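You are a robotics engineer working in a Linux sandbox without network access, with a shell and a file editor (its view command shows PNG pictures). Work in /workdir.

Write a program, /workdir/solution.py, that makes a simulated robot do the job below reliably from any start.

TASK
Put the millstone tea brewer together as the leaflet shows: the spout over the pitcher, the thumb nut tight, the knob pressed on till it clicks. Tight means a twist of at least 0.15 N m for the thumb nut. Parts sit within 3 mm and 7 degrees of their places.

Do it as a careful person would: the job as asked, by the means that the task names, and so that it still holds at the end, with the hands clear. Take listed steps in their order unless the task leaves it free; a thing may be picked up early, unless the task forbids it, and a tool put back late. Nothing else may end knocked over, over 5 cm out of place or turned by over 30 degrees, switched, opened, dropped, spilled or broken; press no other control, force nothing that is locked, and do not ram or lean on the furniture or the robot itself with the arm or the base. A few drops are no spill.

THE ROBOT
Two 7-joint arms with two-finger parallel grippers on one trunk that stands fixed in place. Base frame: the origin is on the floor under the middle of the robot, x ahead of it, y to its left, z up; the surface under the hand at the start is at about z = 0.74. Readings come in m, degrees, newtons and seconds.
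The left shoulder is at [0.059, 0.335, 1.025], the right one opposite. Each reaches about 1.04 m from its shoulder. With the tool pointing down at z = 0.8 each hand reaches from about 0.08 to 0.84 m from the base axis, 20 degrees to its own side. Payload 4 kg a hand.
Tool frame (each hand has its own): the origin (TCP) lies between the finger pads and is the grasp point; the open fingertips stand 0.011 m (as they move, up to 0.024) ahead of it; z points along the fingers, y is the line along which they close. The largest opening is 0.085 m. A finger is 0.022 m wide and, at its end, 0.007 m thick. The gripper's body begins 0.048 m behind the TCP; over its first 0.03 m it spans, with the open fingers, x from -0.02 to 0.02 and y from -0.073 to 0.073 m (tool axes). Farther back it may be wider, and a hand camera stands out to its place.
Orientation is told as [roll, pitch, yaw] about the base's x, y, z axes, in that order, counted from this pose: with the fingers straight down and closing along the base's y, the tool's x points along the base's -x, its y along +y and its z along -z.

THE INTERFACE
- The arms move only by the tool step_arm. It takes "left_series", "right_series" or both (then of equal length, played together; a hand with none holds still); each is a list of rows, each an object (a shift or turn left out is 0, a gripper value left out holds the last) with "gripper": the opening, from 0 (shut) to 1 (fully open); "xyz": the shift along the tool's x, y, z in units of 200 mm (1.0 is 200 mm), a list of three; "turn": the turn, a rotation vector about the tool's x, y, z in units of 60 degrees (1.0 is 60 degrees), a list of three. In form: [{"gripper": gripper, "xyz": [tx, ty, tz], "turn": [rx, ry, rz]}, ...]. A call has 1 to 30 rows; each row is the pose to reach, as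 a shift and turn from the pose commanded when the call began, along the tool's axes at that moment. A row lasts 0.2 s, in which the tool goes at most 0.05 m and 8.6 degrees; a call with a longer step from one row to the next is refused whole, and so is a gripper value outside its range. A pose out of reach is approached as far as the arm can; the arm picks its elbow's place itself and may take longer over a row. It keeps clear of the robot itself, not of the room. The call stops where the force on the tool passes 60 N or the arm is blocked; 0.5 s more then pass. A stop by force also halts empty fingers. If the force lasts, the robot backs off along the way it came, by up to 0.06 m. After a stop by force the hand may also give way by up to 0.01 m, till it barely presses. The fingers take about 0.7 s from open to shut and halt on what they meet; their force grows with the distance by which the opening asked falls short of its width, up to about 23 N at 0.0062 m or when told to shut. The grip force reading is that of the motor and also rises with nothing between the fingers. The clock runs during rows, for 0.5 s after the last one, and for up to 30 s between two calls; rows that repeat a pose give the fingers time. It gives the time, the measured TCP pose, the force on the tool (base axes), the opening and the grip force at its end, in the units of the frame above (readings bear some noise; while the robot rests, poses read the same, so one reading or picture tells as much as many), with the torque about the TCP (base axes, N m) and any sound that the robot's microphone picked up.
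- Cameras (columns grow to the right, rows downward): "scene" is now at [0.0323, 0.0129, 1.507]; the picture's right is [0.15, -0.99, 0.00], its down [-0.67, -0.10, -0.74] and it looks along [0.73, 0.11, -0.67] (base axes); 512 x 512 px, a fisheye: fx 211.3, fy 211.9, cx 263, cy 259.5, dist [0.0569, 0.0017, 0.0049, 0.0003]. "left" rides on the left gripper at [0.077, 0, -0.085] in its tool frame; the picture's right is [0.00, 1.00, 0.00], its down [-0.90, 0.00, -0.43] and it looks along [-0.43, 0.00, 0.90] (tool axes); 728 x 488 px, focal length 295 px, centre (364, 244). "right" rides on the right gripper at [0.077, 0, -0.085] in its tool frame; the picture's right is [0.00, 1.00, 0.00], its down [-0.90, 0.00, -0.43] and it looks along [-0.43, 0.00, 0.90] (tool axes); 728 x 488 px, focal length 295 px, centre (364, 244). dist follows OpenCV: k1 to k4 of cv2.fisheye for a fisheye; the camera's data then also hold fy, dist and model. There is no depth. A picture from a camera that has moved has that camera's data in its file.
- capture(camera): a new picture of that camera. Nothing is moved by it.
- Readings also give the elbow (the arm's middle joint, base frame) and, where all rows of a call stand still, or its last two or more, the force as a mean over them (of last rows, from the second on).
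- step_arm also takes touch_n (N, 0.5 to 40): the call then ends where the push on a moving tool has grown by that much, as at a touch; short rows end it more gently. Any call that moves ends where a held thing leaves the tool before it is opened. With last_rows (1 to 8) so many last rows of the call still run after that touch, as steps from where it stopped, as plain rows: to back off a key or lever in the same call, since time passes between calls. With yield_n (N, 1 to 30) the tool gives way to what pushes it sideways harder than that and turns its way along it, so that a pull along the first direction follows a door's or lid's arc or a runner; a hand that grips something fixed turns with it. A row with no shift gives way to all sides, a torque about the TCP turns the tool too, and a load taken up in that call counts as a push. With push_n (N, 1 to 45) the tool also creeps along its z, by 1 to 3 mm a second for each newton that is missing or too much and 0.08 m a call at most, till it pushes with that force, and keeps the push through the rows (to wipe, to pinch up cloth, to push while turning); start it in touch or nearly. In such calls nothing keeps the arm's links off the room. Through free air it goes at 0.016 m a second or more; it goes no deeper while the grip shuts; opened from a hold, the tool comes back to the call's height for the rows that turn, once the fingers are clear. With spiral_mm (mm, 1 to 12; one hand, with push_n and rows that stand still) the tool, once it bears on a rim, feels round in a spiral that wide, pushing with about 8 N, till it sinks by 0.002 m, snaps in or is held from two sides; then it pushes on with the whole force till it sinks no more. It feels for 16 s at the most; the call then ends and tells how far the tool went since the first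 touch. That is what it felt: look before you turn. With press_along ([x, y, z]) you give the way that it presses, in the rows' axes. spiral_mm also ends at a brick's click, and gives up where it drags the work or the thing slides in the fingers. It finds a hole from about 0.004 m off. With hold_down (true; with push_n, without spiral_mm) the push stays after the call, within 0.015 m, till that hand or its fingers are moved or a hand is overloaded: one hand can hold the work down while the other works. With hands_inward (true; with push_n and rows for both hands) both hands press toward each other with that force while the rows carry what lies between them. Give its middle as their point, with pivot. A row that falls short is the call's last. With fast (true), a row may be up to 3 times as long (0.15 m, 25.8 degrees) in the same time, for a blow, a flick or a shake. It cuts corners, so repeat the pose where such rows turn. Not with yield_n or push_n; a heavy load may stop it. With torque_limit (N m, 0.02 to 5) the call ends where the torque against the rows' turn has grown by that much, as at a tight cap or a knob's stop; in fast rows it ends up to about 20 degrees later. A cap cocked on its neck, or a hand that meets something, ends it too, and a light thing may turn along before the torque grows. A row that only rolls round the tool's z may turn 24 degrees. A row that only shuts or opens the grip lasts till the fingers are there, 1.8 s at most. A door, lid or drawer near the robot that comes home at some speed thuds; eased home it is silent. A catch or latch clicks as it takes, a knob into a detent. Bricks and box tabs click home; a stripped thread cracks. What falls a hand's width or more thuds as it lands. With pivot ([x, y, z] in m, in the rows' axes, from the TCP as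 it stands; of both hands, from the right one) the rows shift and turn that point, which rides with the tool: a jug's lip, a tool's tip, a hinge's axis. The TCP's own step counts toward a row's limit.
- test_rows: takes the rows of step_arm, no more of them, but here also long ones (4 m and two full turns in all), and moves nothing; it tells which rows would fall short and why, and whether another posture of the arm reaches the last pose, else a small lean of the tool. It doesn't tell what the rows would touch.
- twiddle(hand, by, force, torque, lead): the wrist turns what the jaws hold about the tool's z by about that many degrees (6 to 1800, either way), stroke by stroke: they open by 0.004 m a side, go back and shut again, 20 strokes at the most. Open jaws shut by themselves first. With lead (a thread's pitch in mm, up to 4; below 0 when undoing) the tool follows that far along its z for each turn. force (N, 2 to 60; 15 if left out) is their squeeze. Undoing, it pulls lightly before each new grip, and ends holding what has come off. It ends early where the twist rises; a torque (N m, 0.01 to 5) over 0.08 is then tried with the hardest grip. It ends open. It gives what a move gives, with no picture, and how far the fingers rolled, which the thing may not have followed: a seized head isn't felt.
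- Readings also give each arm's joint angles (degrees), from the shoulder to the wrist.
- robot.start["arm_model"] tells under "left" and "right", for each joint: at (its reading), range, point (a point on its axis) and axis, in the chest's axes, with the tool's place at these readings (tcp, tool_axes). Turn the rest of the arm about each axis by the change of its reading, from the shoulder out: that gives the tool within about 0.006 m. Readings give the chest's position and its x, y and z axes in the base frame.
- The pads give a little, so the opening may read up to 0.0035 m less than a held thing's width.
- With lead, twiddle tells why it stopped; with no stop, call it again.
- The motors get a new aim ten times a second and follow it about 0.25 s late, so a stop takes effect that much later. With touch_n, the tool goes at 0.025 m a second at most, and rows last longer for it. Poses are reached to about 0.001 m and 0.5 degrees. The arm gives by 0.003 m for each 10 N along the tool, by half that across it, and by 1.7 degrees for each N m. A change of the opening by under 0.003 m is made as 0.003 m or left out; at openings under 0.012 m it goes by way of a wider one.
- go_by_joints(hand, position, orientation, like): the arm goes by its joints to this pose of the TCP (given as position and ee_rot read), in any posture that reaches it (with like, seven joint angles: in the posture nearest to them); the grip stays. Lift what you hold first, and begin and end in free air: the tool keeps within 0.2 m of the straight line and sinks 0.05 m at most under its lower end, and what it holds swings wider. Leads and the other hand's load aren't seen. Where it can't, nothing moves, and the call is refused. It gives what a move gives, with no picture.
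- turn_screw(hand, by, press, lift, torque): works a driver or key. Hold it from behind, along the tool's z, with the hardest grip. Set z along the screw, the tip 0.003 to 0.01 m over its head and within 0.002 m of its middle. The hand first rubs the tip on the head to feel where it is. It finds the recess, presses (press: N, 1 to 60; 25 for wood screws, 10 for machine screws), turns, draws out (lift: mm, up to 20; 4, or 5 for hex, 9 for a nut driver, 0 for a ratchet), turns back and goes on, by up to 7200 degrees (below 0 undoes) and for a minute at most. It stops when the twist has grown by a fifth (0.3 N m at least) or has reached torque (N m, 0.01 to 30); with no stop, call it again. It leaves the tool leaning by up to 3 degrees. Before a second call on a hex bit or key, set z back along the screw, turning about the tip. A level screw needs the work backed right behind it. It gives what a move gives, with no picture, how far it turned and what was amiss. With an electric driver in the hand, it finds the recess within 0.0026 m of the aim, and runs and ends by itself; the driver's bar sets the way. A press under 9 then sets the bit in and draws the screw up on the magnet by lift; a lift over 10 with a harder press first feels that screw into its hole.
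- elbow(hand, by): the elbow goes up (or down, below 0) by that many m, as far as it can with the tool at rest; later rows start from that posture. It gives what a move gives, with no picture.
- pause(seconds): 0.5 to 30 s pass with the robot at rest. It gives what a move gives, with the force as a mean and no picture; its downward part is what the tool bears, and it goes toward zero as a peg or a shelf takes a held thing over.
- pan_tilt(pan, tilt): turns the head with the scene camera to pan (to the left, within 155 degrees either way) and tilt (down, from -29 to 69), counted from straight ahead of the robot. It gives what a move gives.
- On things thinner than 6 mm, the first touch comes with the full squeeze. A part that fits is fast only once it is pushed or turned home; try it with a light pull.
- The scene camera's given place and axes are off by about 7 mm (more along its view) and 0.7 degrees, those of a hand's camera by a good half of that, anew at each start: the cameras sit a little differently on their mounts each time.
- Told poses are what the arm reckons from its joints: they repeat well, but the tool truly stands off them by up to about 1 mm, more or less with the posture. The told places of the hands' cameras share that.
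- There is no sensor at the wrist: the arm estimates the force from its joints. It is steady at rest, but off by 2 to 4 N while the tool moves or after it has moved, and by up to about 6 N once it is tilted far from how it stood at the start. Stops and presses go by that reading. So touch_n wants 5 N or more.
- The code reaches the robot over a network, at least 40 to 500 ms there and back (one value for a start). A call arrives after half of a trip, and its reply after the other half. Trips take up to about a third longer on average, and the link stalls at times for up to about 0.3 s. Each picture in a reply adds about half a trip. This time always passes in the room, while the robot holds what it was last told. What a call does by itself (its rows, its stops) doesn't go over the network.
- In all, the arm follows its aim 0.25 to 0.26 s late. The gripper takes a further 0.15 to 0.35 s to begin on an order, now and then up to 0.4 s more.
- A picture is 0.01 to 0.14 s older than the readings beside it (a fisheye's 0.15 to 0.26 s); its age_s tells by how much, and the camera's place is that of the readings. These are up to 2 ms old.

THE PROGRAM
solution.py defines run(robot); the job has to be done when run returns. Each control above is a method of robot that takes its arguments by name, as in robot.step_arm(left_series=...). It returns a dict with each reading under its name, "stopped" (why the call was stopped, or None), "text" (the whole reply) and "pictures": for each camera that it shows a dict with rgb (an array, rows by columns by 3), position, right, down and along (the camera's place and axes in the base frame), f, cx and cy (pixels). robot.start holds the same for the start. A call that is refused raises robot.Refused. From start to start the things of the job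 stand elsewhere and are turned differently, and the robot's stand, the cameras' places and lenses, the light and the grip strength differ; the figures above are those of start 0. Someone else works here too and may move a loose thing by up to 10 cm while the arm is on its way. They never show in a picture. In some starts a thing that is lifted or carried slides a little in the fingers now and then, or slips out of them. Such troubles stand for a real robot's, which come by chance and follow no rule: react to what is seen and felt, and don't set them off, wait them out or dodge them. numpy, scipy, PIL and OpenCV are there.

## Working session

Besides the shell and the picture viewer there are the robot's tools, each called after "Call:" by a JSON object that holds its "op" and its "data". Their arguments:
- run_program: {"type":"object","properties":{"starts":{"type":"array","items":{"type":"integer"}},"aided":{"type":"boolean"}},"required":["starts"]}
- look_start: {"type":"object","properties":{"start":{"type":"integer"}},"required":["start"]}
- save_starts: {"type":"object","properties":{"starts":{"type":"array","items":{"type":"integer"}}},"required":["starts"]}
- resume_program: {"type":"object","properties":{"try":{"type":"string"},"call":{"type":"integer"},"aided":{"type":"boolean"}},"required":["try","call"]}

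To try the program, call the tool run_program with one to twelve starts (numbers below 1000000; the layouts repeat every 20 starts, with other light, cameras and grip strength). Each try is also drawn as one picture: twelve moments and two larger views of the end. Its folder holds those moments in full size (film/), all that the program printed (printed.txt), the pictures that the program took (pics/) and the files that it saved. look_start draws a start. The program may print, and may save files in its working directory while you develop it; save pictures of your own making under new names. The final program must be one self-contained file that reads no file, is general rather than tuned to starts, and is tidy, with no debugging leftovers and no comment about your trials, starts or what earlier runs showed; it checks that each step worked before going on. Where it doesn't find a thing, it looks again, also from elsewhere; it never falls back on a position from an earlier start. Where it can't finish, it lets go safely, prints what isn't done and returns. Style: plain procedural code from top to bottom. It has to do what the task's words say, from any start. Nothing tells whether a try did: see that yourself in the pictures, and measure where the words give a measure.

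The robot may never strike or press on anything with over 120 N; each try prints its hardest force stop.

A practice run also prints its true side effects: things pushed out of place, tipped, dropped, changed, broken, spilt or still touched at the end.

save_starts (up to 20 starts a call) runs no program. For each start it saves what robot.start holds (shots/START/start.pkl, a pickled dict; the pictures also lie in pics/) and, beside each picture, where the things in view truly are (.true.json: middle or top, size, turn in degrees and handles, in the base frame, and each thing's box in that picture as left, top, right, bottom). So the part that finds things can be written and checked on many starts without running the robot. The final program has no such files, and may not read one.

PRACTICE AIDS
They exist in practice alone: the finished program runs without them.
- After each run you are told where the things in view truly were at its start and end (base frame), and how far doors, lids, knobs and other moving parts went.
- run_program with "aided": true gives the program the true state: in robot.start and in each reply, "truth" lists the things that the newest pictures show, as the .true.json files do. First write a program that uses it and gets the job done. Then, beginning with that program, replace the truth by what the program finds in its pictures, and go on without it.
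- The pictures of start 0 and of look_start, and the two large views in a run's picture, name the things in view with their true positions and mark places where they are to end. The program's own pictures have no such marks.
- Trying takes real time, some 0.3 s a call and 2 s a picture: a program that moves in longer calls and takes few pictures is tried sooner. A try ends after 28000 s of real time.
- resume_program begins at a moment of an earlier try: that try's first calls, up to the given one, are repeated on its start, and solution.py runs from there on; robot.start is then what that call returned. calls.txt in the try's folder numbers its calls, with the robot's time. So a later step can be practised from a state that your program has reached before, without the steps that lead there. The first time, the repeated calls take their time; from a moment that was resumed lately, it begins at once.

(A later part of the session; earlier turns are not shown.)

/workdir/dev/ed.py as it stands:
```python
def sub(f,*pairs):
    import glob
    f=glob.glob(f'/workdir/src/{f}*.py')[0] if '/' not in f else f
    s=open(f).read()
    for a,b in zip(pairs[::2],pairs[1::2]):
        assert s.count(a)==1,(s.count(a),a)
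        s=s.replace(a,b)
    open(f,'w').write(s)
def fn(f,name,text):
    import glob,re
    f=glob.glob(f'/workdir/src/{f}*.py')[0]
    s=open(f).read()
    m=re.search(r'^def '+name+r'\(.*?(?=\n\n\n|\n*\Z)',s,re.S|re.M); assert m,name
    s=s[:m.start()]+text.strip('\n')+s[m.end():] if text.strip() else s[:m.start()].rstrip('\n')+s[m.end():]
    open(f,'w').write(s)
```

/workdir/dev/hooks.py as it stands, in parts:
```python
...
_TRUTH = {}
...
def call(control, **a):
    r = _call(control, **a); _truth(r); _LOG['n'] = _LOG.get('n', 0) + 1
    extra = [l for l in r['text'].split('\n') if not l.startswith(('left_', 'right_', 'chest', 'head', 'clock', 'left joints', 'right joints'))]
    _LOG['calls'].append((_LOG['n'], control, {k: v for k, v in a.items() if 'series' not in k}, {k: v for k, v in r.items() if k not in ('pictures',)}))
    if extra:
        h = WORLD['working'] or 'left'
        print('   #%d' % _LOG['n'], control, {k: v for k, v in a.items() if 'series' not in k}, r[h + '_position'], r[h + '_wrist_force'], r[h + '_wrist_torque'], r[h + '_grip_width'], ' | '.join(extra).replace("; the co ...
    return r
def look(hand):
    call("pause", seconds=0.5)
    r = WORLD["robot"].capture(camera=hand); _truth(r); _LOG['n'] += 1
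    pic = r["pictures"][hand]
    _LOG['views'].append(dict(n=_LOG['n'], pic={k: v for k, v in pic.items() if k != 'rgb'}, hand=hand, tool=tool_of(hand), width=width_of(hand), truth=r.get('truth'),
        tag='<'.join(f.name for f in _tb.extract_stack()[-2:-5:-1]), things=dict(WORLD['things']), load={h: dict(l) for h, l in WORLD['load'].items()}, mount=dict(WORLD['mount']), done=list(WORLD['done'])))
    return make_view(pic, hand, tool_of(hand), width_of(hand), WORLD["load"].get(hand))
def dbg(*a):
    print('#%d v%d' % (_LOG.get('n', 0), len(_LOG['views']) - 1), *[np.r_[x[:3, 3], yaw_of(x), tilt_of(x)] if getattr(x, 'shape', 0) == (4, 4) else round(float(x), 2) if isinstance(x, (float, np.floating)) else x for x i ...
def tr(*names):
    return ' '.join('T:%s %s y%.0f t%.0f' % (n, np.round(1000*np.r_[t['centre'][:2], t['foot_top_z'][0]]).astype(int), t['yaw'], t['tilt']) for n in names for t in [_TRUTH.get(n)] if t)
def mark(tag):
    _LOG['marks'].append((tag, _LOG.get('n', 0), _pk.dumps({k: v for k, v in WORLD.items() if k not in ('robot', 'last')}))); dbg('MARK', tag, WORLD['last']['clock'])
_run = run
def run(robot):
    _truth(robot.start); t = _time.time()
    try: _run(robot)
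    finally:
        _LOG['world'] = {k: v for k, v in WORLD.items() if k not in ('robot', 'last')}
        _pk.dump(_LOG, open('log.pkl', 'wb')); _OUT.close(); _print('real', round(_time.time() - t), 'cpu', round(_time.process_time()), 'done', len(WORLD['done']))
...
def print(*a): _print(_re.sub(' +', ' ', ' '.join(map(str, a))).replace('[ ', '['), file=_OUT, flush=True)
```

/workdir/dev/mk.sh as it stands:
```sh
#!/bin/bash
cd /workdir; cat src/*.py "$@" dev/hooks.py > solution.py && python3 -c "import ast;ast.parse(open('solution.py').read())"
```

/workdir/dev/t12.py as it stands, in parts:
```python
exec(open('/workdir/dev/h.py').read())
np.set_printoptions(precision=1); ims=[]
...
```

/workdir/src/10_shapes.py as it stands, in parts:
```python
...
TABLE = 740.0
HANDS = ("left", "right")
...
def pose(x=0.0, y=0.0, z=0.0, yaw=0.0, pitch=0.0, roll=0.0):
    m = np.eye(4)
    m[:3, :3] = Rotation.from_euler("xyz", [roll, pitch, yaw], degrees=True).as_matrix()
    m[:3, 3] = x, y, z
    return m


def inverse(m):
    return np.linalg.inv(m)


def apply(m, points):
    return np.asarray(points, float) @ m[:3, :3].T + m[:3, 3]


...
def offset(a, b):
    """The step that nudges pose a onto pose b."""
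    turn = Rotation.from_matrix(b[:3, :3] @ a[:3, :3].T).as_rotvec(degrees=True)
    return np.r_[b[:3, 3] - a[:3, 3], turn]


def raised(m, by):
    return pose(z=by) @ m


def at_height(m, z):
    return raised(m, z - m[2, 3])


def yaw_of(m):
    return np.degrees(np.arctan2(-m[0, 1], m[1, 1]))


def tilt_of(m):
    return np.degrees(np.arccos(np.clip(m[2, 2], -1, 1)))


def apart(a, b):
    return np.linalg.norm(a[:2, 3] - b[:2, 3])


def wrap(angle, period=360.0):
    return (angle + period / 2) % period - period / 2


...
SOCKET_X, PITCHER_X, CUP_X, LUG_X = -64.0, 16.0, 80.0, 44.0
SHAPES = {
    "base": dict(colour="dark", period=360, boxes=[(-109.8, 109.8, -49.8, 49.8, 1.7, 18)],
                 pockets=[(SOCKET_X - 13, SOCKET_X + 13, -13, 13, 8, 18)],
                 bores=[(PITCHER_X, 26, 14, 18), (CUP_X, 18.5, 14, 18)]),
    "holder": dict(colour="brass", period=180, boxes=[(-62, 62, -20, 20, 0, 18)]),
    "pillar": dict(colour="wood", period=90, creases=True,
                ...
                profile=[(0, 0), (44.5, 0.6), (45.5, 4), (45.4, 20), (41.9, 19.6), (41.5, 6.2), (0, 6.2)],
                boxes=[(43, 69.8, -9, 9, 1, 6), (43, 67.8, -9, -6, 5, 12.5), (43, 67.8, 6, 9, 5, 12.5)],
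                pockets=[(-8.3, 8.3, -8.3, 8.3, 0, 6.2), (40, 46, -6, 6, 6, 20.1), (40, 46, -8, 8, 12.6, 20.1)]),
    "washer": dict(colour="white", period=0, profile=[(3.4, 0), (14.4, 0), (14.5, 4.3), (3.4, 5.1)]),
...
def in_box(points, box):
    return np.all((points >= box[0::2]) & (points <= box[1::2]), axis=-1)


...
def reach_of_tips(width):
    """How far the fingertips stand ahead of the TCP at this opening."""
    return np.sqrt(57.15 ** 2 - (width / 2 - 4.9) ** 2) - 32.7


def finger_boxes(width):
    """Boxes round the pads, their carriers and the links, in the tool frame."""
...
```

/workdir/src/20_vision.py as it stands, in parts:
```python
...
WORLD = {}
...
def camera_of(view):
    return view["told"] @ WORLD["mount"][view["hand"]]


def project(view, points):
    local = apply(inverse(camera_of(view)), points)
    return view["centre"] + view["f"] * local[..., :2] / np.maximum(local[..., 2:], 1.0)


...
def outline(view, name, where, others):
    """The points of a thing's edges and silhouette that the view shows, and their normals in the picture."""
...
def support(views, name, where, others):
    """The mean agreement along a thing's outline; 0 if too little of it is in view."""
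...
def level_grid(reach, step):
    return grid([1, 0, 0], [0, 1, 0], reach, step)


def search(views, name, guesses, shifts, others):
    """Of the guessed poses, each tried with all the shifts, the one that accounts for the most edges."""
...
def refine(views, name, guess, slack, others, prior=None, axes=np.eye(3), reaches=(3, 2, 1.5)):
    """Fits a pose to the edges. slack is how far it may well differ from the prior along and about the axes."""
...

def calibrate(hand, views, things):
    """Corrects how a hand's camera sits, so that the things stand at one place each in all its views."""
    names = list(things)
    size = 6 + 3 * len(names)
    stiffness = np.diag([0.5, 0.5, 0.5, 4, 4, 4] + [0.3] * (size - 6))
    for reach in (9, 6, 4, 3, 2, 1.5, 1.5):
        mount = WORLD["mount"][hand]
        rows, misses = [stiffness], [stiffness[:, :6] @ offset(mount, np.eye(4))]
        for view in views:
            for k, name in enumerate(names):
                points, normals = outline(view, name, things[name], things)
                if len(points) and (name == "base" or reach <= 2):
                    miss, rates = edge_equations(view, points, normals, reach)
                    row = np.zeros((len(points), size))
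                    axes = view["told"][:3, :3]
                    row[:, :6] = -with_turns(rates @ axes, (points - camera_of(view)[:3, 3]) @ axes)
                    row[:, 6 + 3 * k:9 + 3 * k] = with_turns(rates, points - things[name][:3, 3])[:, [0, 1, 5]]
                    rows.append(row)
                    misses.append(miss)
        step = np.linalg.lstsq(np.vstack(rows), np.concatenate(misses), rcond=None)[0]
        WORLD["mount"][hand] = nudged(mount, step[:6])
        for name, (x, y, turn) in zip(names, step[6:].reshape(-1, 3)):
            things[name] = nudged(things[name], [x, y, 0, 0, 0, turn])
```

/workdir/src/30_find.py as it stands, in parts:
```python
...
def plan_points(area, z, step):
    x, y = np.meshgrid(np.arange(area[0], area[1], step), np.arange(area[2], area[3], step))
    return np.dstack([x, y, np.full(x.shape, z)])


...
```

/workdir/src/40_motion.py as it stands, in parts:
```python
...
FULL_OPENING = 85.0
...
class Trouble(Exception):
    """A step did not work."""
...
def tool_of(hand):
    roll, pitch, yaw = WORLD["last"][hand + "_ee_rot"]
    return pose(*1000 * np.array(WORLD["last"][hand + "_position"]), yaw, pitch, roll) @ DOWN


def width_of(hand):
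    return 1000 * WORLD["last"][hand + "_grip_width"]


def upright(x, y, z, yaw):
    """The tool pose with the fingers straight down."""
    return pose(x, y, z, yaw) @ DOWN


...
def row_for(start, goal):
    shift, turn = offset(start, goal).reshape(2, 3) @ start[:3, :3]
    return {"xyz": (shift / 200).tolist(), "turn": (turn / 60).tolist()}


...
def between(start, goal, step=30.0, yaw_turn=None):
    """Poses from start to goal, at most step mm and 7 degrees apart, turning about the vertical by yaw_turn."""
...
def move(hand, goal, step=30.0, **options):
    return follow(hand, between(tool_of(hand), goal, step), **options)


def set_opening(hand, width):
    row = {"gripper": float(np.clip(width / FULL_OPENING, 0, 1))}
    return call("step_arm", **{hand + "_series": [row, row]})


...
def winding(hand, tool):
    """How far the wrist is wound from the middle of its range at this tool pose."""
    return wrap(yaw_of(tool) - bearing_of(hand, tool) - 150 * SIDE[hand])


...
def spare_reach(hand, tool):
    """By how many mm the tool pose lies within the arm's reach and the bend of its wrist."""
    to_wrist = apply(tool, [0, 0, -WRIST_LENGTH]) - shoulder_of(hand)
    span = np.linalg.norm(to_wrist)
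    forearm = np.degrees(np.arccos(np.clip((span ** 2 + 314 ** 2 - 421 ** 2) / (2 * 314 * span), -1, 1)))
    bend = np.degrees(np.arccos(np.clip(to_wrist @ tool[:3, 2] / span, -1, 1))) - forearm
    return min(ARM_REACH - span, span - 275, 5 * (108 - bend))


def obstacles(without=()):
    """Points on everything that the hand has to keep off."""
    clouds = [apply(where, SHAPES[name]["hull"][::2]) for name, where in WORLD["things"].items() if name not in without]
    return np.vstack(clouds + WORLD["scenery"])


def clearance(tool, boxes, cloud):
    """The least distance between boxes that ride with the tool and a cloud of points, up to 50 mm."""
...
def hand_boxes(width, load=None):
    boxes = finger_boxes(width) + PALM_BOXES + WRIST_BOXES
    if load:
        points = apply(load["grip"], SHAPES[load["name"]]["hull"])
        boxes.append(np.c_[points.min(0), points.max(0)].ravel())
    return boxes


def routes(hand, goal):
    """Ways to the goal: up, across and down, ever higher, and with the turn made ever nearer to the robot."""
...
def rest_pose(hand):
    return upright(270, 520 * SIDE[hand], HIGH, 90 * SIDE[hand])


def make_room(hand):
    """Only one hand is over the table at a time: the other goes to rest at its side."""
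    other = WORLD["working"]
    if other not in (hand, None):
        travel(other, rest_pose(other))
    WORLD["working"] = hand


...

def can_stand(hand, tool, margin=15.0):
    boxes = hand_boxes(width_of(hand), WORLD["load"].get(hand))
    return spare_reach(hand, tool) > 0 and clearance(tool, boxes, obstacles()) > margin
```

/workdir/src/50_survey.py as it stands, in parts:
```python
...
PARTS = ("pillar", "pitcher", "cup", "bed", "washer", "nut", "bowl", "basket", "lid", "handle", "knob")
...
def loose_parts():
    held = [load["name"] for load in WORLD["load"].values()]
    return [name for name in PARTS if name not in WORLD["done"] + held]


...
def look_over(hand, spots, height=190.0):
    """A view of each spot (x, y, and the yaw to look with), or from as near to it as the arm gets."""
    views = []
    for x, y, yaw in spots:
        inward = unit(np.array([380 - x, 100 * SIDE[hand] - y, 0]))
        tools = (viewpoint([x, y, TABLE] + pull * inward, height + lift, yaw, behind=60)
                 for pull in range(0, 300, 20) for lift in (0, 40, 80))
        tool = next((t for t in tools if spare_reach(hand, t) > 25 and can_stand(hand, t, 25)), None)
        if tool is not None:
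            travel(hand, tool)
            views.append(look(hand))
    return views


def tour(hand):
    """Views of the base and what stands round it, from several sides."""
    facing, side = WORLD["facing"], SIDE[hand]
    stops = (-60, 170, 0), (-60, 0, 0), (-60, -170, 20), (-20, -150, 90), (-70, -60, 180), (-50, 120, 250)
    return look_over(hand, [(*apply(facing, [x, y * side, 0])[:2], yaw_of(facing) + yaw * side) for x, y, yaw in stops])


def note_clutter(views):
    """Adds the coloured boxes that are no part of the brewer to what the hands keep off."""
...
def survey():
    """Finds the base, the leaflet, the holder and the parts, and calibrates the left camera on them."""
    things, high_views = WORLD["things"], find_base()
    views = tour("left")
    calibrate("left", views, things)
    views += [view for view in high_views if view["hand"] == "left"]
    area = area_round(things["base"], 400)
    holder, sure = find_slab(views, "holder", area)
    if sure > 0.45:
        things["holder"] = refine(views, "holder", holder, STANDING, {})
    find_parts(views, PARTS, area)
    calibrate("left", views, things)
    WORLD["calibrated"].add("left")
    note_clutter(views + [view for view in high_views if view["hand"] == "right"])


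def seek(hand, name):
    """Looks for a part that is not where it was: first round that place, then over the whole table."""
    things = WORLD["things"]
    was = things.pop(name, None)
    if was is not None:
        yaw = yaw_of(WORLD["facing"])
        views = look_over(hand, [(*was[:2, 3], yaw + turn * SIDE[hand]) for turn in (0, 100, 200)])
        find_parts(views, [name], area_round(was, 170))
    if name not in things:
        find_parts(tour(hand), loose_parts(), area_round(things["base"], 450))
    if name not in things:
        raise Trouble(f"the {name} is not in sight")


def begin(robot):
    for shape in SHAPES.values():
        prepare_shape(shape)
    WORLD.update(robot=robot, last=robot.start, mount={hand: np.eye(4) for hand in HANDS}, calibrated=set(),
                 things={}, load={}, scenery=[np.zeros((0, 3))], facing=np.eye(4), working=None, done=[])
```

View /workdir/pics/z.png

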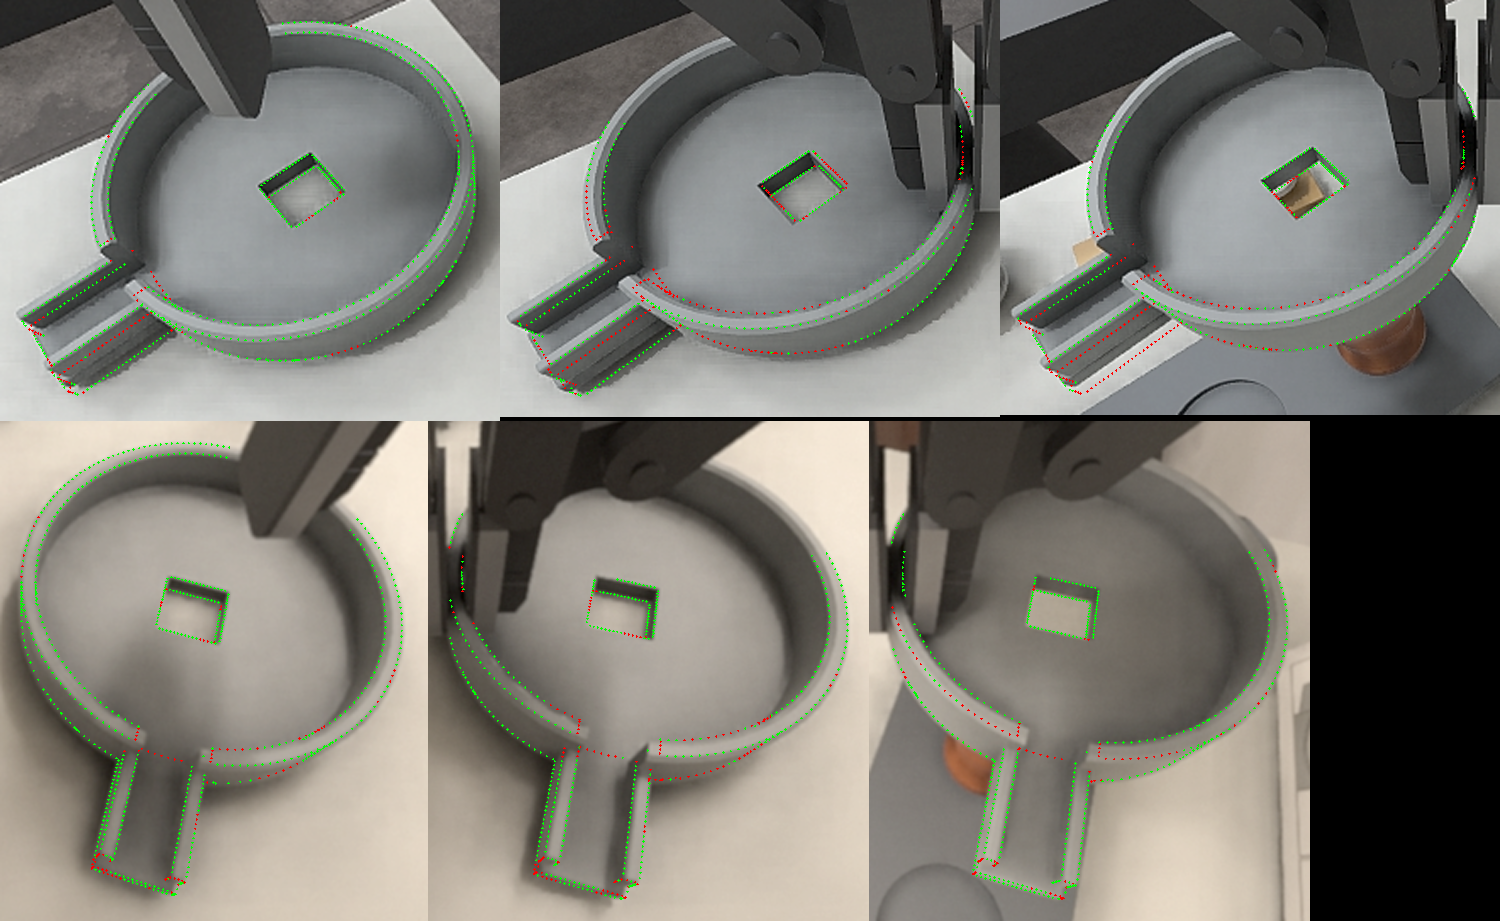

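Call:
{"op": "run_program", "data": {"starts": [1], "aided": true}}

```text
start 1: the program ran to its end; ended at 20 s after 68 calls; force stops 0; side effects: none; picture: runs/014_start1/film.png
truly, at the start (base frame, m): brewer base middle [0.514, 0.036, 0.749], turned -37.0 degrees; brewer pillar middle [0.475, 0.243, 0.788], turned -151.0 degrees; brewer pitcher middle [0.416, 0.168, 0.764], turned -61.0 degrees; brewer cup middle [0.654, 0.061, 0.754], turned -47.0 degrees; spouted mill bed middle [0.303, 0.111, 0.75], turned 22.0 degrees; nylon washer middle [0.443, -0.053, 0.768], turned 120.0 degrees; millstone bowl middle [0.693, -0.035, 0.771], turned 133.0 degrees; crank handle middle [0.603, 0.085, 0.766], turned -133.0 degrees; infuser basket middle [0.637, -0.207, 0.758], turned -42.0 degrees; millstone lid middle [0.715, -0.137, 0.752], turned 44.0 degrees; thumb nut middle [0.34, 0.154, 0.746], turned -30.0 degrees; lid knob middle [0.359, 0.196, 0.75], turned -35.0 degrees; brewer leaflet middle [0.686, 0.198, 0.886], turned -45.0 degrees; parts holder middle [0.464, -0.09, 0.757], turned -60.0 degrees; boxed cup pair middle [0.746, -0.343, 0.759], turned -45.0 degrees; oolong packet middle [0.817, -0.272, 0.757], turned -41.0 degrees
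truly, at the end (base frame, m): brewer base middle [0.514, 0.036, 0.749], turned -37.0 degrees; brewer pillar middle [0.475, 0.243, 0.788], turned -151.0 degrees; brewer pitcher middle [0.416, 0.168, 0.764], turned -61.0 degrees; brewer cup middle [0.654, 0.061, 0.754], turned -47.0 degrees; spouted mill bed middle [0.303, 0.111, 0.75], turned 22.0 degrees; nylon washer middle [0.443, -0.053, 0.768], turned 120.0 degrees; millstone bowl middle [0.693, -0.035, 0.771], turned 133.0 degrees; crank handle middle [0.603, 0.085, 0.766], turned -133.0 degrees; infuser basket middle [0.637, -0.207, 0.758], turned -42.0 degrees; millstone lid middle [0.715, -0.137, 0.752], turned 44.0 degrees; thumb nut middle [0.34, 0.154, 0.746], turned -30.0 degrees; lid knob middle [0.359, 0.196, 0.75], turned -35.0 degrees; parts holder middle [0.464, -0.09, 0.757], turned -60.0 degrees; boxed cup pair middle [0.746, -0.343, 0.759], turned -45.0 degrees; oolong packet middle [0.817, -0.272, 0.757], turned -41.0 degrees
real 22 cpu 1 done 0
```

```bash
cd /workdir && cat runs/014*/dbg.txt
```

```text
770 450 160:NO/-112 190:NO/-92 220:NO/-69 250:ok/-45 280:ok/-19 310:ok/6
left hand would fall short: row 13, 14, 15 (row 13: joint 4 at its end (1 is at the shoulder); short by 0.023 m and 6.0 degrees; no clear posture reaches the last pose from here; it does with the tool turned by [-3.0, 15.0, 0.0] degrees about the base axes)
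770 335 160:NO/-159 190:NO/-132 220:NO/-104 250:NO/-76 280:NO/-47 310:ok/-18
770 220 160:NO/-112 190:NO/-92 220:NO/-69 250:NO/-45 280:ok/-19 310:ok/6
770 100 160:ok/-13 190:ok/0 220:ok/15 250:ok/32 280:ok/52 310:ok/73
770 0 160:ok/79 190:ok/88 220:ok/100 250:ok/114 280:ok/130 310:ok/147
860 450 160:NO/-64 190:NO/-48 220:ok/-29 250:ok/-9 280:ok/13 310:ok/36
left hand would fall short: row 15 (row 15: joint 4 at its end (1 is at the shoulder); short by 0.022 m and 6.0 degrees; no clear posture reaches the last pose from here; it does with the tool turned by [-12.0, 9.0, 0.0] degrees about the base axes)
860 335 160:NO/-98 190:NO/-79 220:NO/-58 250:ok/-35 280:ok/-10 310:ok/14
860 220 160:NO/-64 190:NO/-48 220:ok/-29 250:ok/-9 280:ok/13 310:ok/36
860 100 160:ok/19 190:ok/30 220:ok/44 250:ok/60 280:ok/78 310:ok/98
860 0 160:ok/103 190:ok/112 220:ok/123 250:ok/136 280:ok/151 310:ok/168
320 [0.3195, 0.3344, 0.7998] [-12.7, 24.8, -15.1, 139.1, 21.4, 18.2, 58.6] [0.2288, 0.3741, 1.4079] [-0.3, 0.7, 0.7]
290 [0.2899, 0.3353, 0.8004] [-13.4, 22.8, -14.7, 144.2, 22.1, 14.8, 58.0] [0.216, 0.3729, 1.413] [-0.7, -0.6, 0.6]
 #6 step_arm {'touch_n': 7} [0.2706, 0.3354, 0.8236] [-0.6, 0.8, 0.2] [-0.28, 0.01, -0.12] 0.0853 left hand out of reach, approached as far as the arm can: row 4 (row 4: joint 4 at its end (1 is at the shoulder); short by 0.006 m and 0.0 degrees)
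270 [0.2706, 0.3354, 0.8236] [-43.4, 24.6, -53.5, 144.9, 46.3, 27.7, 29.8] [0.1779, 0.453, 1.41] [-0.6, 0.8, 0.2]
 #8 step_arm {'touch_n': 7} [0.2509, 0.3348, 0.8503] [-0.4, 0.4, -1.1] [-0.16, -0.01, -0.06] 0.0853 left hand out of reach, approached as far as the arm can: row 1 (row 1: joint 4 at its end (1 is at the shoulder); short by 0.011 m and 0.0 degrees)
250 [0.2509, 0.3348, 0.8503] [-63.3, 35.5, -87.1, 144.9, 52.2, 46.8, 15.3] [0.1571, 0.5492, 1.3708] [-0.4, 0.4, -1.1]
```

```bash
cd /workdir && cat > /tmp/e.py <<'E'
import sys; sys.path.insert(0,'/workdir/dev')
from ed import *
sub('10','(43, 69.8, -9, 9, 1, 6), (43, 67.8, -9, -6, 5, 12.5), (43, 67.8, 6, 9, 5, 12.5)','(43, 69.6, -8.8, 8.8, 3, 6), (43, 67.8, -8.8, -6.2, 5, 13), (43, 67.8, 6.2, 8.8, 5, 13)','12.6, 20.1','13.1, 20.1')
sub('20','def calibrate(','''def best_fit(views, name, guesses, slack, others, **options):
    fits = [refine(views, name, guess, slack, others, **options) for guess in guesses]
    return max(fits, key=lambda where: support(views, name, where, others))


def calibrate(''')
sub('40','span - 275','3 * (span - 240)')
fn('40','follow','''
def follow(hand, poses, openings=None, **options):
    """Moves through the poses, one a row. Returns the last reply; a stop ends the way."""
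    for first in range(0, len(poses), 24):
        start = tool_of(hand)
        rows = [row_for(start, goal) for goal in poses[first:first + 24]]
        for row, width in zip(rows, (openings or [])[first:]):
            row["gripper"] = min(width / FULL_OPENING, 1.0)
        reply = call("step_arm", **{hand + "_series": rows}, **options)
        if reply["stopped"] or "out of reach" in reply["text"]:
            break
    return reply
''')
fn('40','set_opening','''
def set_opening(hand, width):
    return follow(hand, [tool_of(hand)] * 2, [width] * 2)
''')
fn('40','travel','''
def travel(hand, goal, opening=None):
    """Takes the hand, and what it holds, to the goal without touching anything, and sets its opening on the way."""
    make_room(hand)
    width, cloud = max(width_of(hand), 0), obstacles()
    boxes = hand_boxes(width, WORLD["load"].get(hand)) + finger_boxes(width if opening is None else opening)
    for margin in (12, 4):
        for up, across, down in routes(hand, goal):
            if (all(spare_reach(hand, m) > -3 for m in across + down)
                    and all(clearance(m, boxes, cloud) > margin for m in up[-1:] + across)):
                openings = None if opening is None else [width] * len(up) + [opening] * len(across + down)
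                reply = follow(hand, up + across + down, openings)
                if reply["stopped"] or np.abs(offset(tool_of(hand), goal)).max() > 6:
                    raise Trouble(f"the {hand} hand did not arrive: {reply['stopped'] or 'out of reach'}")
                return
    raise Trouble(f"the {hand} hand has no clear way")
''')
fn('40','can_stand','''
def can_stand(hand, tool, width, margin=13.0):
    boxes = hand_boxes(width, WORLD["load"].get(hand))
    return spare_reach(hand, tool) > margin - 13 and clearance(tool, boxes, obstacles()) > margin
''')
sub('50','if spare_reach(hand, t) > 25 and can_stand(hand, t, 25)','if can_stand(hand, t, FULL_OPENING, 30)','''            travel(hand, tool)
''','''            travel(hand, tool, FULL_OPENING)
''','''    note_clutter(views + [view for view in high_views if view["hand"] == "right"])
''','''    note_clutter(views + [view for view in high_views if view["hand"] == "right"])
    spread = cv2.convexHull(np.float32([where[:2, 3] for where in things.values()]))
    WORLD["spots"] = [p for p in plan_points(area, TABLE, 15.0).reshape(-1, 3)
                      if cv2.pointPolygonTest(spread, tuple(p[:2]), False) > 0]
''','''    was = things.pop(name, None)
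''','''    was = WORLD["lost"].pop(name, None)
''','things={}, load={},','things={}, lost={}, load={},')
E
python3 /tmp/e.py
cat > src/60_handle.py <<'E'


# ---------------------------------------------------------------- taking parts

# For each part: what it goes on, its seat there, how deep it enters, how high on it the fingertips go,
# and its width between the pads. "wall" is the radius of a wall that it is taken by, "shun" the angle
# that the pads keep from its lip, spout or lug, "proud" how high it rests before it is screwed or pressed home.
FITS = {
    "pillar": dict(on="base", seat=pose(SOCKET_X, 0, 8), depth=10, tips=52, width=41.0),
    "pitcher": dict(on="base", seat=pose(PITCHER_X, 0, 14, -90), depth=4, tips=14, width=48.6, shun=45),
    "cup": dict(on="base", seat=pose(CUP_X, 0, 14), depth=4, tips=12, width=47.6),
    "bed": dict(on="pillar", seat=pose(z=74), depth=22, tips=8, width=5.6, wall=43.5, shun=60),
    "washer": dict(on="bed", seat=pose(z=6), depth=16, tips=0.8, width=28.7),
    "nut": dict(on="washer", seat=pose(z=5), depth=11, tips=2, width=25.7, proud=6.1),
    "bowl": dict(on="washer", seat=pose(yaw=180), depth=18, tips=36, width=59.7, shun=50),
    "basket": dict(on="bowl", seat=pose(z=34), depth=28, tips=29.3, width=56.2),
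    "lid": dict(on="basket", seat=pose(z=30), depth=7.5, tips=8.5, width=57.5),
    "handle": dict(on="bowl", seat=pose(LUG_X, 0, 40), depth=13.7, tips=32, width=14.2),
    "knob": dict(on="lid", seat=pose(z=16), depth=8, tips=6, width=19.6, proud=1.2),
}
PLAY = 18.0


def seat_of(name):
    return WORLD["things"][FITS[name]["on"]] @ FITS[name]["seat"]


def grasps(name):
    """Tool poses, in the part's frame, by which it can be taken from above."""
    fit = FITS[name]
    z, wall = fit["tips"] + reach_of_tips(fit["width"]), fit.get("wall", 0)
    options = [pose(yaw=yaw) @ upright(0, y, z, 0) for yaw in range(0, 360, 10) for y in {-wall, wall}]
    return [g for g in options if abs(g[0, 1]) <= np.cos(np.radians(fit.get("shun", 0))) + 1e-6 or g[0, 3] < -1]


def merit(hand, tool, width, cloud):
    """How well the hand can work at this pose; -inf where it can't."""
    spare = min(spare_reach(hand, tool), spare_reach(hand, raised(tool, 70)))
    if spare < 0:
        return -np.inf
    room = clearance(tool, hand_boxes(width), cloud[cloud[:, 2] > tool[2, 3] - reach_of_tips(width)])
    if room < 1.5:
        return -np.inf
    return min(room, 20) + min(room, 8) + min(spare, 50) / 4 - max(0, abs(winding(hand, tool)) - 130) / 5


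def turns_alike(name):
    return [pose(yaw=a) for a in range(0, 360, SHAPES[name]["period"] or 10)]


def plan(name, goal=None):
    """The best hand and grasp for taking the part, and the turn at which it goes to the goal; or None."""
    where, cloud, width = WORLD["things"][name], obstacles([name]), FITS[name]["width"]
    best, best_score, known = None, -np.inf, {}
    for hand in HANDS:
        bonus = 3 * (hand == WORLD["working"]) + 6 * (hand in WORLD["calibrated"])
        for grasp in grasps(name):
            taking = bonus + merit(hand, where @ grasp, width + PLAY, cloud)
            for turn in turns_alike(name) if taking > -np.inf else ():
                score = taking
                if goal is not None:
                    tool = goal @ turn @ grasp
                    key = hand, tuple(np.round(tool, 2).ravel())
                    if key not in known:
                        known[key] = merit(hand, tool, width + 10, cloud) - abs(winding(hand, tool)) / 100
                    score += known[key] - abs(winding(hand, tool) - winding(hand, where @ grasp)) / 40
                if score > best_score:
                    best, best_score = (hand, grasp, turn), score
    return best


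def view_from_above(hand, hover, opening=None):
    """A view with the camera nearly over what lies under the hover pose, if the hand can stand there."""
    for back in (60, 40, 20, 0):
        for lift in range(0, 120, 15):
            tool = raised(hover @ pose(x=-back), lift)
            if can_stand(hand, tool, opening or width_of(hand)):
                travel(hand, tool, opening)
                return [look(hand)]
    return []


def view_from_hover(hand, hover, opening=None):
    """A view from the hover pose, or from as much higher as it takes to be clear."""
    tools = (raised(hover, lift) for lift in range(0, 100, 10))
    travel(hand, next((t for t in tools if can_stand(hand, t, opening or width_of(hand))), hover), opening)
    return [look(hand)]


def turned_a_little(name, where):
    return [where @ pose(yaw=a) for a in ((0, -2.5, 2.5, -5, 5) if SHAPES[name]["period"] else (0,))]


def relocate(views, name):
    """Measures a thing anew near its last place. False if it isn't there."""
    things = WORLD["things"]
    where = search(views, name, [things[name]], level_grid(4, 0.8), things)
    slack = (5, 5, 0.2, 0.01, 0.01, 3 if SHAPES[name]["period"] else 0.01)
    where = best_fit(views, name, turned_a_little(name, where), slack, things, prior=where, reaches=(2.5, 1.5))
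    dbg('relocate', name, where, support(views, name, where, things), offset(things[name], where)[[0,1,5]])
    if support(views, name, where, things) < 0.4 or is_gone(views[-1], name, where):
        return False
    things[name] = at_height(where, things[name][2, 3])
    return True


def is_gone(view, name, where):
    """Whether the view should show the thing there, and doesn't."""
    things = WORLD["things"]
    if len(outline(view, name, where, things)[0]) < 80 or apart(where, camera_of(view)) > 300:
        return False
    return support([view], name, search([view], name, [where], level_grid(3, 1.5), things), things) < 0.2


def lose(name):
    WORLD["lost"][name] = WORLD["things"].pop(name)


def fit_in_hand(view, name, grip):
    """The pose in the fingers that fits the picture best, near the given one."""
    tool = view["tool"]
    if "wall" in FITS[name]:
        guesses, slack = [tool @ pose(yaw=a) @ grip for a in (0, -2, 2, -4, 4)], (5, 5, 5, 5, 15, 10)
    else:
        guesses, slack = [tool @ grip], (3, 1, 3, 1, 15, 3 if SHAPES[name]["period"] else 0.01)
    return inverse(tool) @ best_fit([view], name, guesses, slack, {}, axes=tool[:3, :3])


def pick(hand, name, grasp):
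    """Looks at the part from close by, takes it and lifts it a little."""
    things, fit = WORLD["things"], FITS[name]
    if hand not in WORLD["calibrated"]:
        calibrate(hand, tour(hand), things)
        WORLD["calibrated"].add(hand)
    above, opening = SHAPES[name]["height"] - fit["tips"] + 18, fit["width"] + PLAY
    hover = raised(things[name] @ grasp, above)
    views = view_from_above(hand, at_height(hover, max(hover[2, 3], TABLE + 130)), opening)
    for step in (lambda: [], lambda: view_from_hover(hand, hover, opening)):
        views += step()
        gone = [n for n in loose_parts() for view in views[-1:] if n in things and is_gone(view, n, things[n])]
        for other in gone:
            lose(other)
        if gone:
            raise Trouble(f"the {gone[0]} is not where it was")
    if not relocate(views, name):
        lose(name)
        raise Trouble(f"the {name} is not where it was")
    tool = things[name] @ grasp
    move(hand, raised(tool, above - 10), 15)
    if move(hand, raised(tool, 4), 5, touch_n=8)["stopped"]:
        raise Trouble(f"the fingers met something beside the {name}")
    move(hand, tool, 2)
    set_opening(hand, 0)
    if abs(width_of(hand) - fit["width"]) > 3:
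        raise Trouble(f"the fingers did not close on the {name}")
    view = look(hand)
    across = view["tool"][:3, 1]
    centred = pose(*across * offset(tool, view["tool"])[:3].dot(across)) @ things.pop(name)
    slack = (1, 1, 0.05, 0.05, 0.05, 2 if SHAPES[name]["period"] else 0.01)
    grip = inverse(view["tool"]) @ refine([view], name, centred, slack, {}, reaches=(3, 2))
    seen = fit_in_hand(view, name, grip)
    WORLD["load"][hand] = dict(name=name, grip=seen if "wall" in fit else grip, seen=seen)
    dbg('grip', name, width_of(hand), offset(inverse(grasp), grip), offset(grip, seen), support([view], name, view['tool'] @ seen, {}))
    if move(hand, raised(tool_of(hand), 25), 8)["stopped"]:
        raise Trouble(f"the {name} did not come up with the hand")


def check_grip(hand, view):
    """Takes note if the part has slid in the fingers."""
    load, tool = WORLD["load"][hand], view["tool"]
    name = load["name"]
    seen = fit_in_hand(view, name, load["seen"])
    before, now = (project(view, apply(tool @ grip, SHAPES[name]["hull"])) for grip in (load["seen"], seen))
    dbg('check', name, width_of(hand), offset(load["seen"], seen), np.linalg.norm(now - before, axis=1).max(), support([view], name, tool @ load['seen'], {}), support([view], name, tool @ seen, {}), te(name, tool @ load['grip']))
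    if "wall" in FITS[name] or np.linalg.norm(now - before, axis=1).max() > 2.0:
        load.update(grip=seen @ inverse(load["seen"]) @ load["grip"], seen=seen)


# ---------------------------------------------------------------- placing parts

def held_pose(hand):
    return tool_of(hand) @ WORLD["load"][hand]["grip"]


def bring(hand, where, step, **options):
    """Moves what the hand holds straight to that pose."""
    return move(hand, where @ inverse(WORLD["load"][hand]["grip"]), step, **options)


def let_go(hand):
    """Opens the fingers a little and lifts them clear of the part."""
    where, name = held_pose(hand), WORLD["load"].pop(hand)["name"]
    WORLD["things"][name] = where
    set_opening(hand, width_of(hand) + 10)
    move(hand, raised(tool_of(hand), SHAPES[name]["height"] - FITS[name]["tips"] + 22), 10)


def put_down(hand):
    """Stands the held part on a free spot of the table that both hands reach."""
    load, cloud, here = WORLD["load"][hand], obstacles(), held_pose(hand)
    low = cloud[cloud[:, 2] < TABLE + 200, :2]

    def appeal(spot):
        room = np.linalg.norm(low - spot[:2], axis=1).min() - SHAPES[load["name"]]["radius"]
        spare = min(spare_reach(h, upright(*spot[:2], TABLE + 130, 0)) for h in HANDS)
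        return min(room, 45) + min(room, 15) + min(spare, 20) / 4 - np.linalg.norm(spot[:2] - here[:2, 3]) / 25

    places = [pose(*spot, yaw_of(here) + turn) for spot in sorted(WORLD["spots"], key=appeal, reverse=True)[:30]
              for turn in (0, 45, -45, 90, -90, 135, -135, 180)]
    scores = [merit(hand, place @ inverse(load["grip"]), width_of(hand) + 10, cloud) - k / 8
              for k, place in enumerate(places)]
    place = places[np.argmax(scores)]
    travel(hand, raised(place, 20) @ inverse(load["grip"]))
    check_grip(hand, look(hand))
    bring(hand, raised(place, 8), 8)
    bring(hand, raised(place, -1), 2, touch_n=6)
    let_go(hand)
    WORLD["things"][load["name"]] = place


def aim(hand, name, turn):
    """Carries the part over its seat, measures both and lines it up just above. Returns the seat."""
    fit, load = FITS[name], WORLD["load"][hand]
    hover = raised(seat_of(name) @ turn @ inverse(load["grip"]), fit["depth"] + 25)
    views = view_from_above(hand, hover) + view_from_hover(hand, hover)
    check_grip(hand, views[-1])
    if not relocate(views, fit["on"]):
        raise Trouble(f"the {fit['on']} is not where it was")
    seat = seat_of(name) @ turn
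    for gap in (10, 6, 3):
        bring(hand, raised(seat, fit["depth"] + gap), 8)
    return seat


def insert(hand, name, turn):
    """Lowers the part into its seat, feeling for it if it rests on the rim. Returns the seat."""
    for _ in range(3):
        seat = aim(hand, name, turn)
        rest = raised(seat, FITS[name].get("proud", 0))
        bring(hand, raised(rest, -1), 3, touch_n=6)
        dbg('down', offset(rest, held_pose(hand)))
        if offset(rest, held_pose(hand))[2] > 1.5:
            call("step_arm", **{hand + "_series": [{}] * 3}, push_n=7, spiral_mm=2.5)
            dbg('spiral', offset(rest, held_pose(hand)))
        check_grip(hand, look(hand))
        if offset(rest, held_pose(hand))[2] < 2.0:
            return seat
        move(hand, raised(tool_of(hand), FITS[name]["depth"] + 10), 5)
    raise Trouble(f"the {name} does not go into its seat")


def screw_down(hand, seat):
    """Runs the nut down the stud and tightens it to well over the twist asked for."""
    torque = 0.3
    for _ in range(8):
        reply = call("twiddle", hand=hand, by=700, force=20, torque=torque, lead=1.0)
        stopped, tool = reply["stopped"] or "", tool_of(hand)
        dbg('twiddle', offset(seat, held_pose(hand)), stopped)
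        if "twist" in stopped:
            return
        if "nothing" in stopped:
            break
        move(hand, upright(*seat[:2, 3], tool[2, 3], yaw_of(tool)))
    raise Trouble("the nut does not come tight")


def press_home(hand, name):
    """Presses on the part's top with the shut fingertips till it clicks."""
    x, y, z = apply(WORLD["things"][name], [0, 0, SHAPES[name]["height"] + reach_of_tips(0)])
    touching = upright(x, y, z, yaw_of(tool_of(hand)))
    travel(hand, raised(touching, 20), 0)
    for force in (24, 32, 40):
        move(hand, raised(touching, 4), 8)
        heard = move(hand, raised(touching, -4 - 0.35 * force), 1.2, touch_n=force)["text"]
        heard += move(hand, raised(tool_of(hand), 30), 5)["text"]
        if "snap" in heard or "click" in heard:
            return
    raise Trouble(f"the {name} did not click")


def inspect(hand, name, proud=0.0):
    """Looks at a part that was let go, and notes its pose. True if it sits in its seat."""
    things, seat = WORLD["things"], raised(seat_of(name), proud)
    if not SHAPES[name]["period"]:
        seat = pose(*seat[:3, 3], yaw_of(things["base"]))
    views = [look(hand)] + view_from_above(hand, tool_of(hand))
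    slack = (5, 5, 3, 3, 3, 5 if SHAPES[name]["period"] else 0.01)
    guesses = turned_a_little(name, seat) + [raised(seat, z) for z in (3, 6, FITS[name]["depth"])]
    found = best_fit(views, name, guesses, slack, things, reaches=(4, 2.5, 1.5))
    miss = offset(seat, found)
    dbg('inspect', name, miss, support(views, name, found, things), tr(name))
    things[name] = seat
    return (support(views, name, found, things) > 0.45 and np.hypot(*miss[:2]) < 2.7 and abs(miss[2]) < 2
            and tilt_of(found) < 4.5 and abs(miss[5]) < 5.5 and relocate(views, name))


def mount(name):
    """One go at bringing a part to its seat."""
    choice = plan(name, seat_of(name))
    if choice is None:
        set_aside(name)
        raise Trouble(f"the {name} had to be set down on the way")
    hand, grasp, turn = choice
    pick(hand, name, grasp)
    seat = insert(hand, name, turn)
    if name == "nut":
        screw_down(hand, seat)
    let_go(hand)
    if name == "knob" and inspect(hand, name, FITS[name]["proud"]):
        press_home(hand, name)
    if not inspect(hand, name):
        lose(name)
        raise Trouble(f"the {name} does not sit right")
    WORLD["done"].append(name)


def set_aside(name):
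    choice = plan(name)
    if choice is None:
        raise Trouble(f"no hand can take the {name} from where it is")
    pick(choice[0], name, choice[1])
    put_down(choice[0])


def recover():
    """After a step that went wrong: sets down what the hand still holds, and lifts it clear."""
    hand = WORLD["working"]
    load = WORLD["load"].get(hand)
    look(hand); dbg('recover', width_of(hand), tool_of(hand), tr(*([load['name']] if load else WORLD['lost'])))
    if load and width_of(hand) > FITS[load["name"]]["width"] / 2:
        put_down(hand)
    elif load:
        WORLD["lost"][load["name"]] = held_pose(hand)
        del WORLD["load"][hand]
    else:
        set_opening(hand, width_of(hand) + 8)
    move(hand, at_height(tool_of(hand), max(tool_of(hand)[2, 3], TABLE + 130)), 10)


def persist(step, name):
    """Repeats a step with a part till it works, looking for what has moved in between."""
    for _ in range(5):
        try:
            for other in loose_parts():
                if other in WORLD["lost"] or other == name and name not in WORLD["things"]:
                    seek(WORLD["working"], other)
            return step(name)
        except Trouble as trouble:
            print(f"{trouble}; trying again")
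            recover()
    raise Trouble(f"the {name} could not be placed")


def run(robot):
    begin(robot)
    survey()
    for name in PARTS:
        if name in WORLD["things"] and in_box(apply(inverse(WORLD["things"]["base"]), WORLD["things"][name][:3, 3] - [0, 0, 5]), SHAPES["base"]["bounds"]):
            persist(set_aside, name)
    for name in PARTS:
        mark(name)
        persist(mount, name)
    travel(WORLD["working"], rest_pose(WORLD["working"]))
E
cat > /tmp/e.py <<'E'
import sys; sys.path.insert(0,'/workdir/dev')
from ed import *
sub('/workdir/dev/hooks.py','def mark(tag):','''def te(n, w):
    t = _TRUTH.get(n)
    if not t: return ''
    b = SHAPES[n]['bounds']
    return 'TE %s t%.0f y%.0f' % (1000 * np.array(t['centre']) - apply(w, (b[0::2] + b[1::2]) / 2 * [n != 'pitcher', 1, 1]), t['tilt'], wrap(t['yaw'] - yaw_of(w), SHAPES[n]['period'] or 1e-3))
def mark(tag):''',"    try: _run(robot)\n","    try: _run(robot)\n    except Exception as e: print(_tb.format_exc()); _print('EXC', repr(e))\n")
E
python3 /tmp/e.py; python3 - <<'E'
import pickle
L=pickle.load(open('/workdir/runs/013_start2/log.pkl','rb'))
for n,c,a,r in L['calls']:
    if n in (57,207): print({k:v for k,v in r.items() if not k.startswith(('left','right','chest','head','text','truth'))})
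E
dev/mk.sh
```

```text
{'stopped': None, 'clock': 102.8, 'heard': 'snap'}
{'stopped': 'the twist at the wrist rose to the torque asked for', 'clock': 468.2, 'fingers rolled': 492.0, 'strokes': 5}
```

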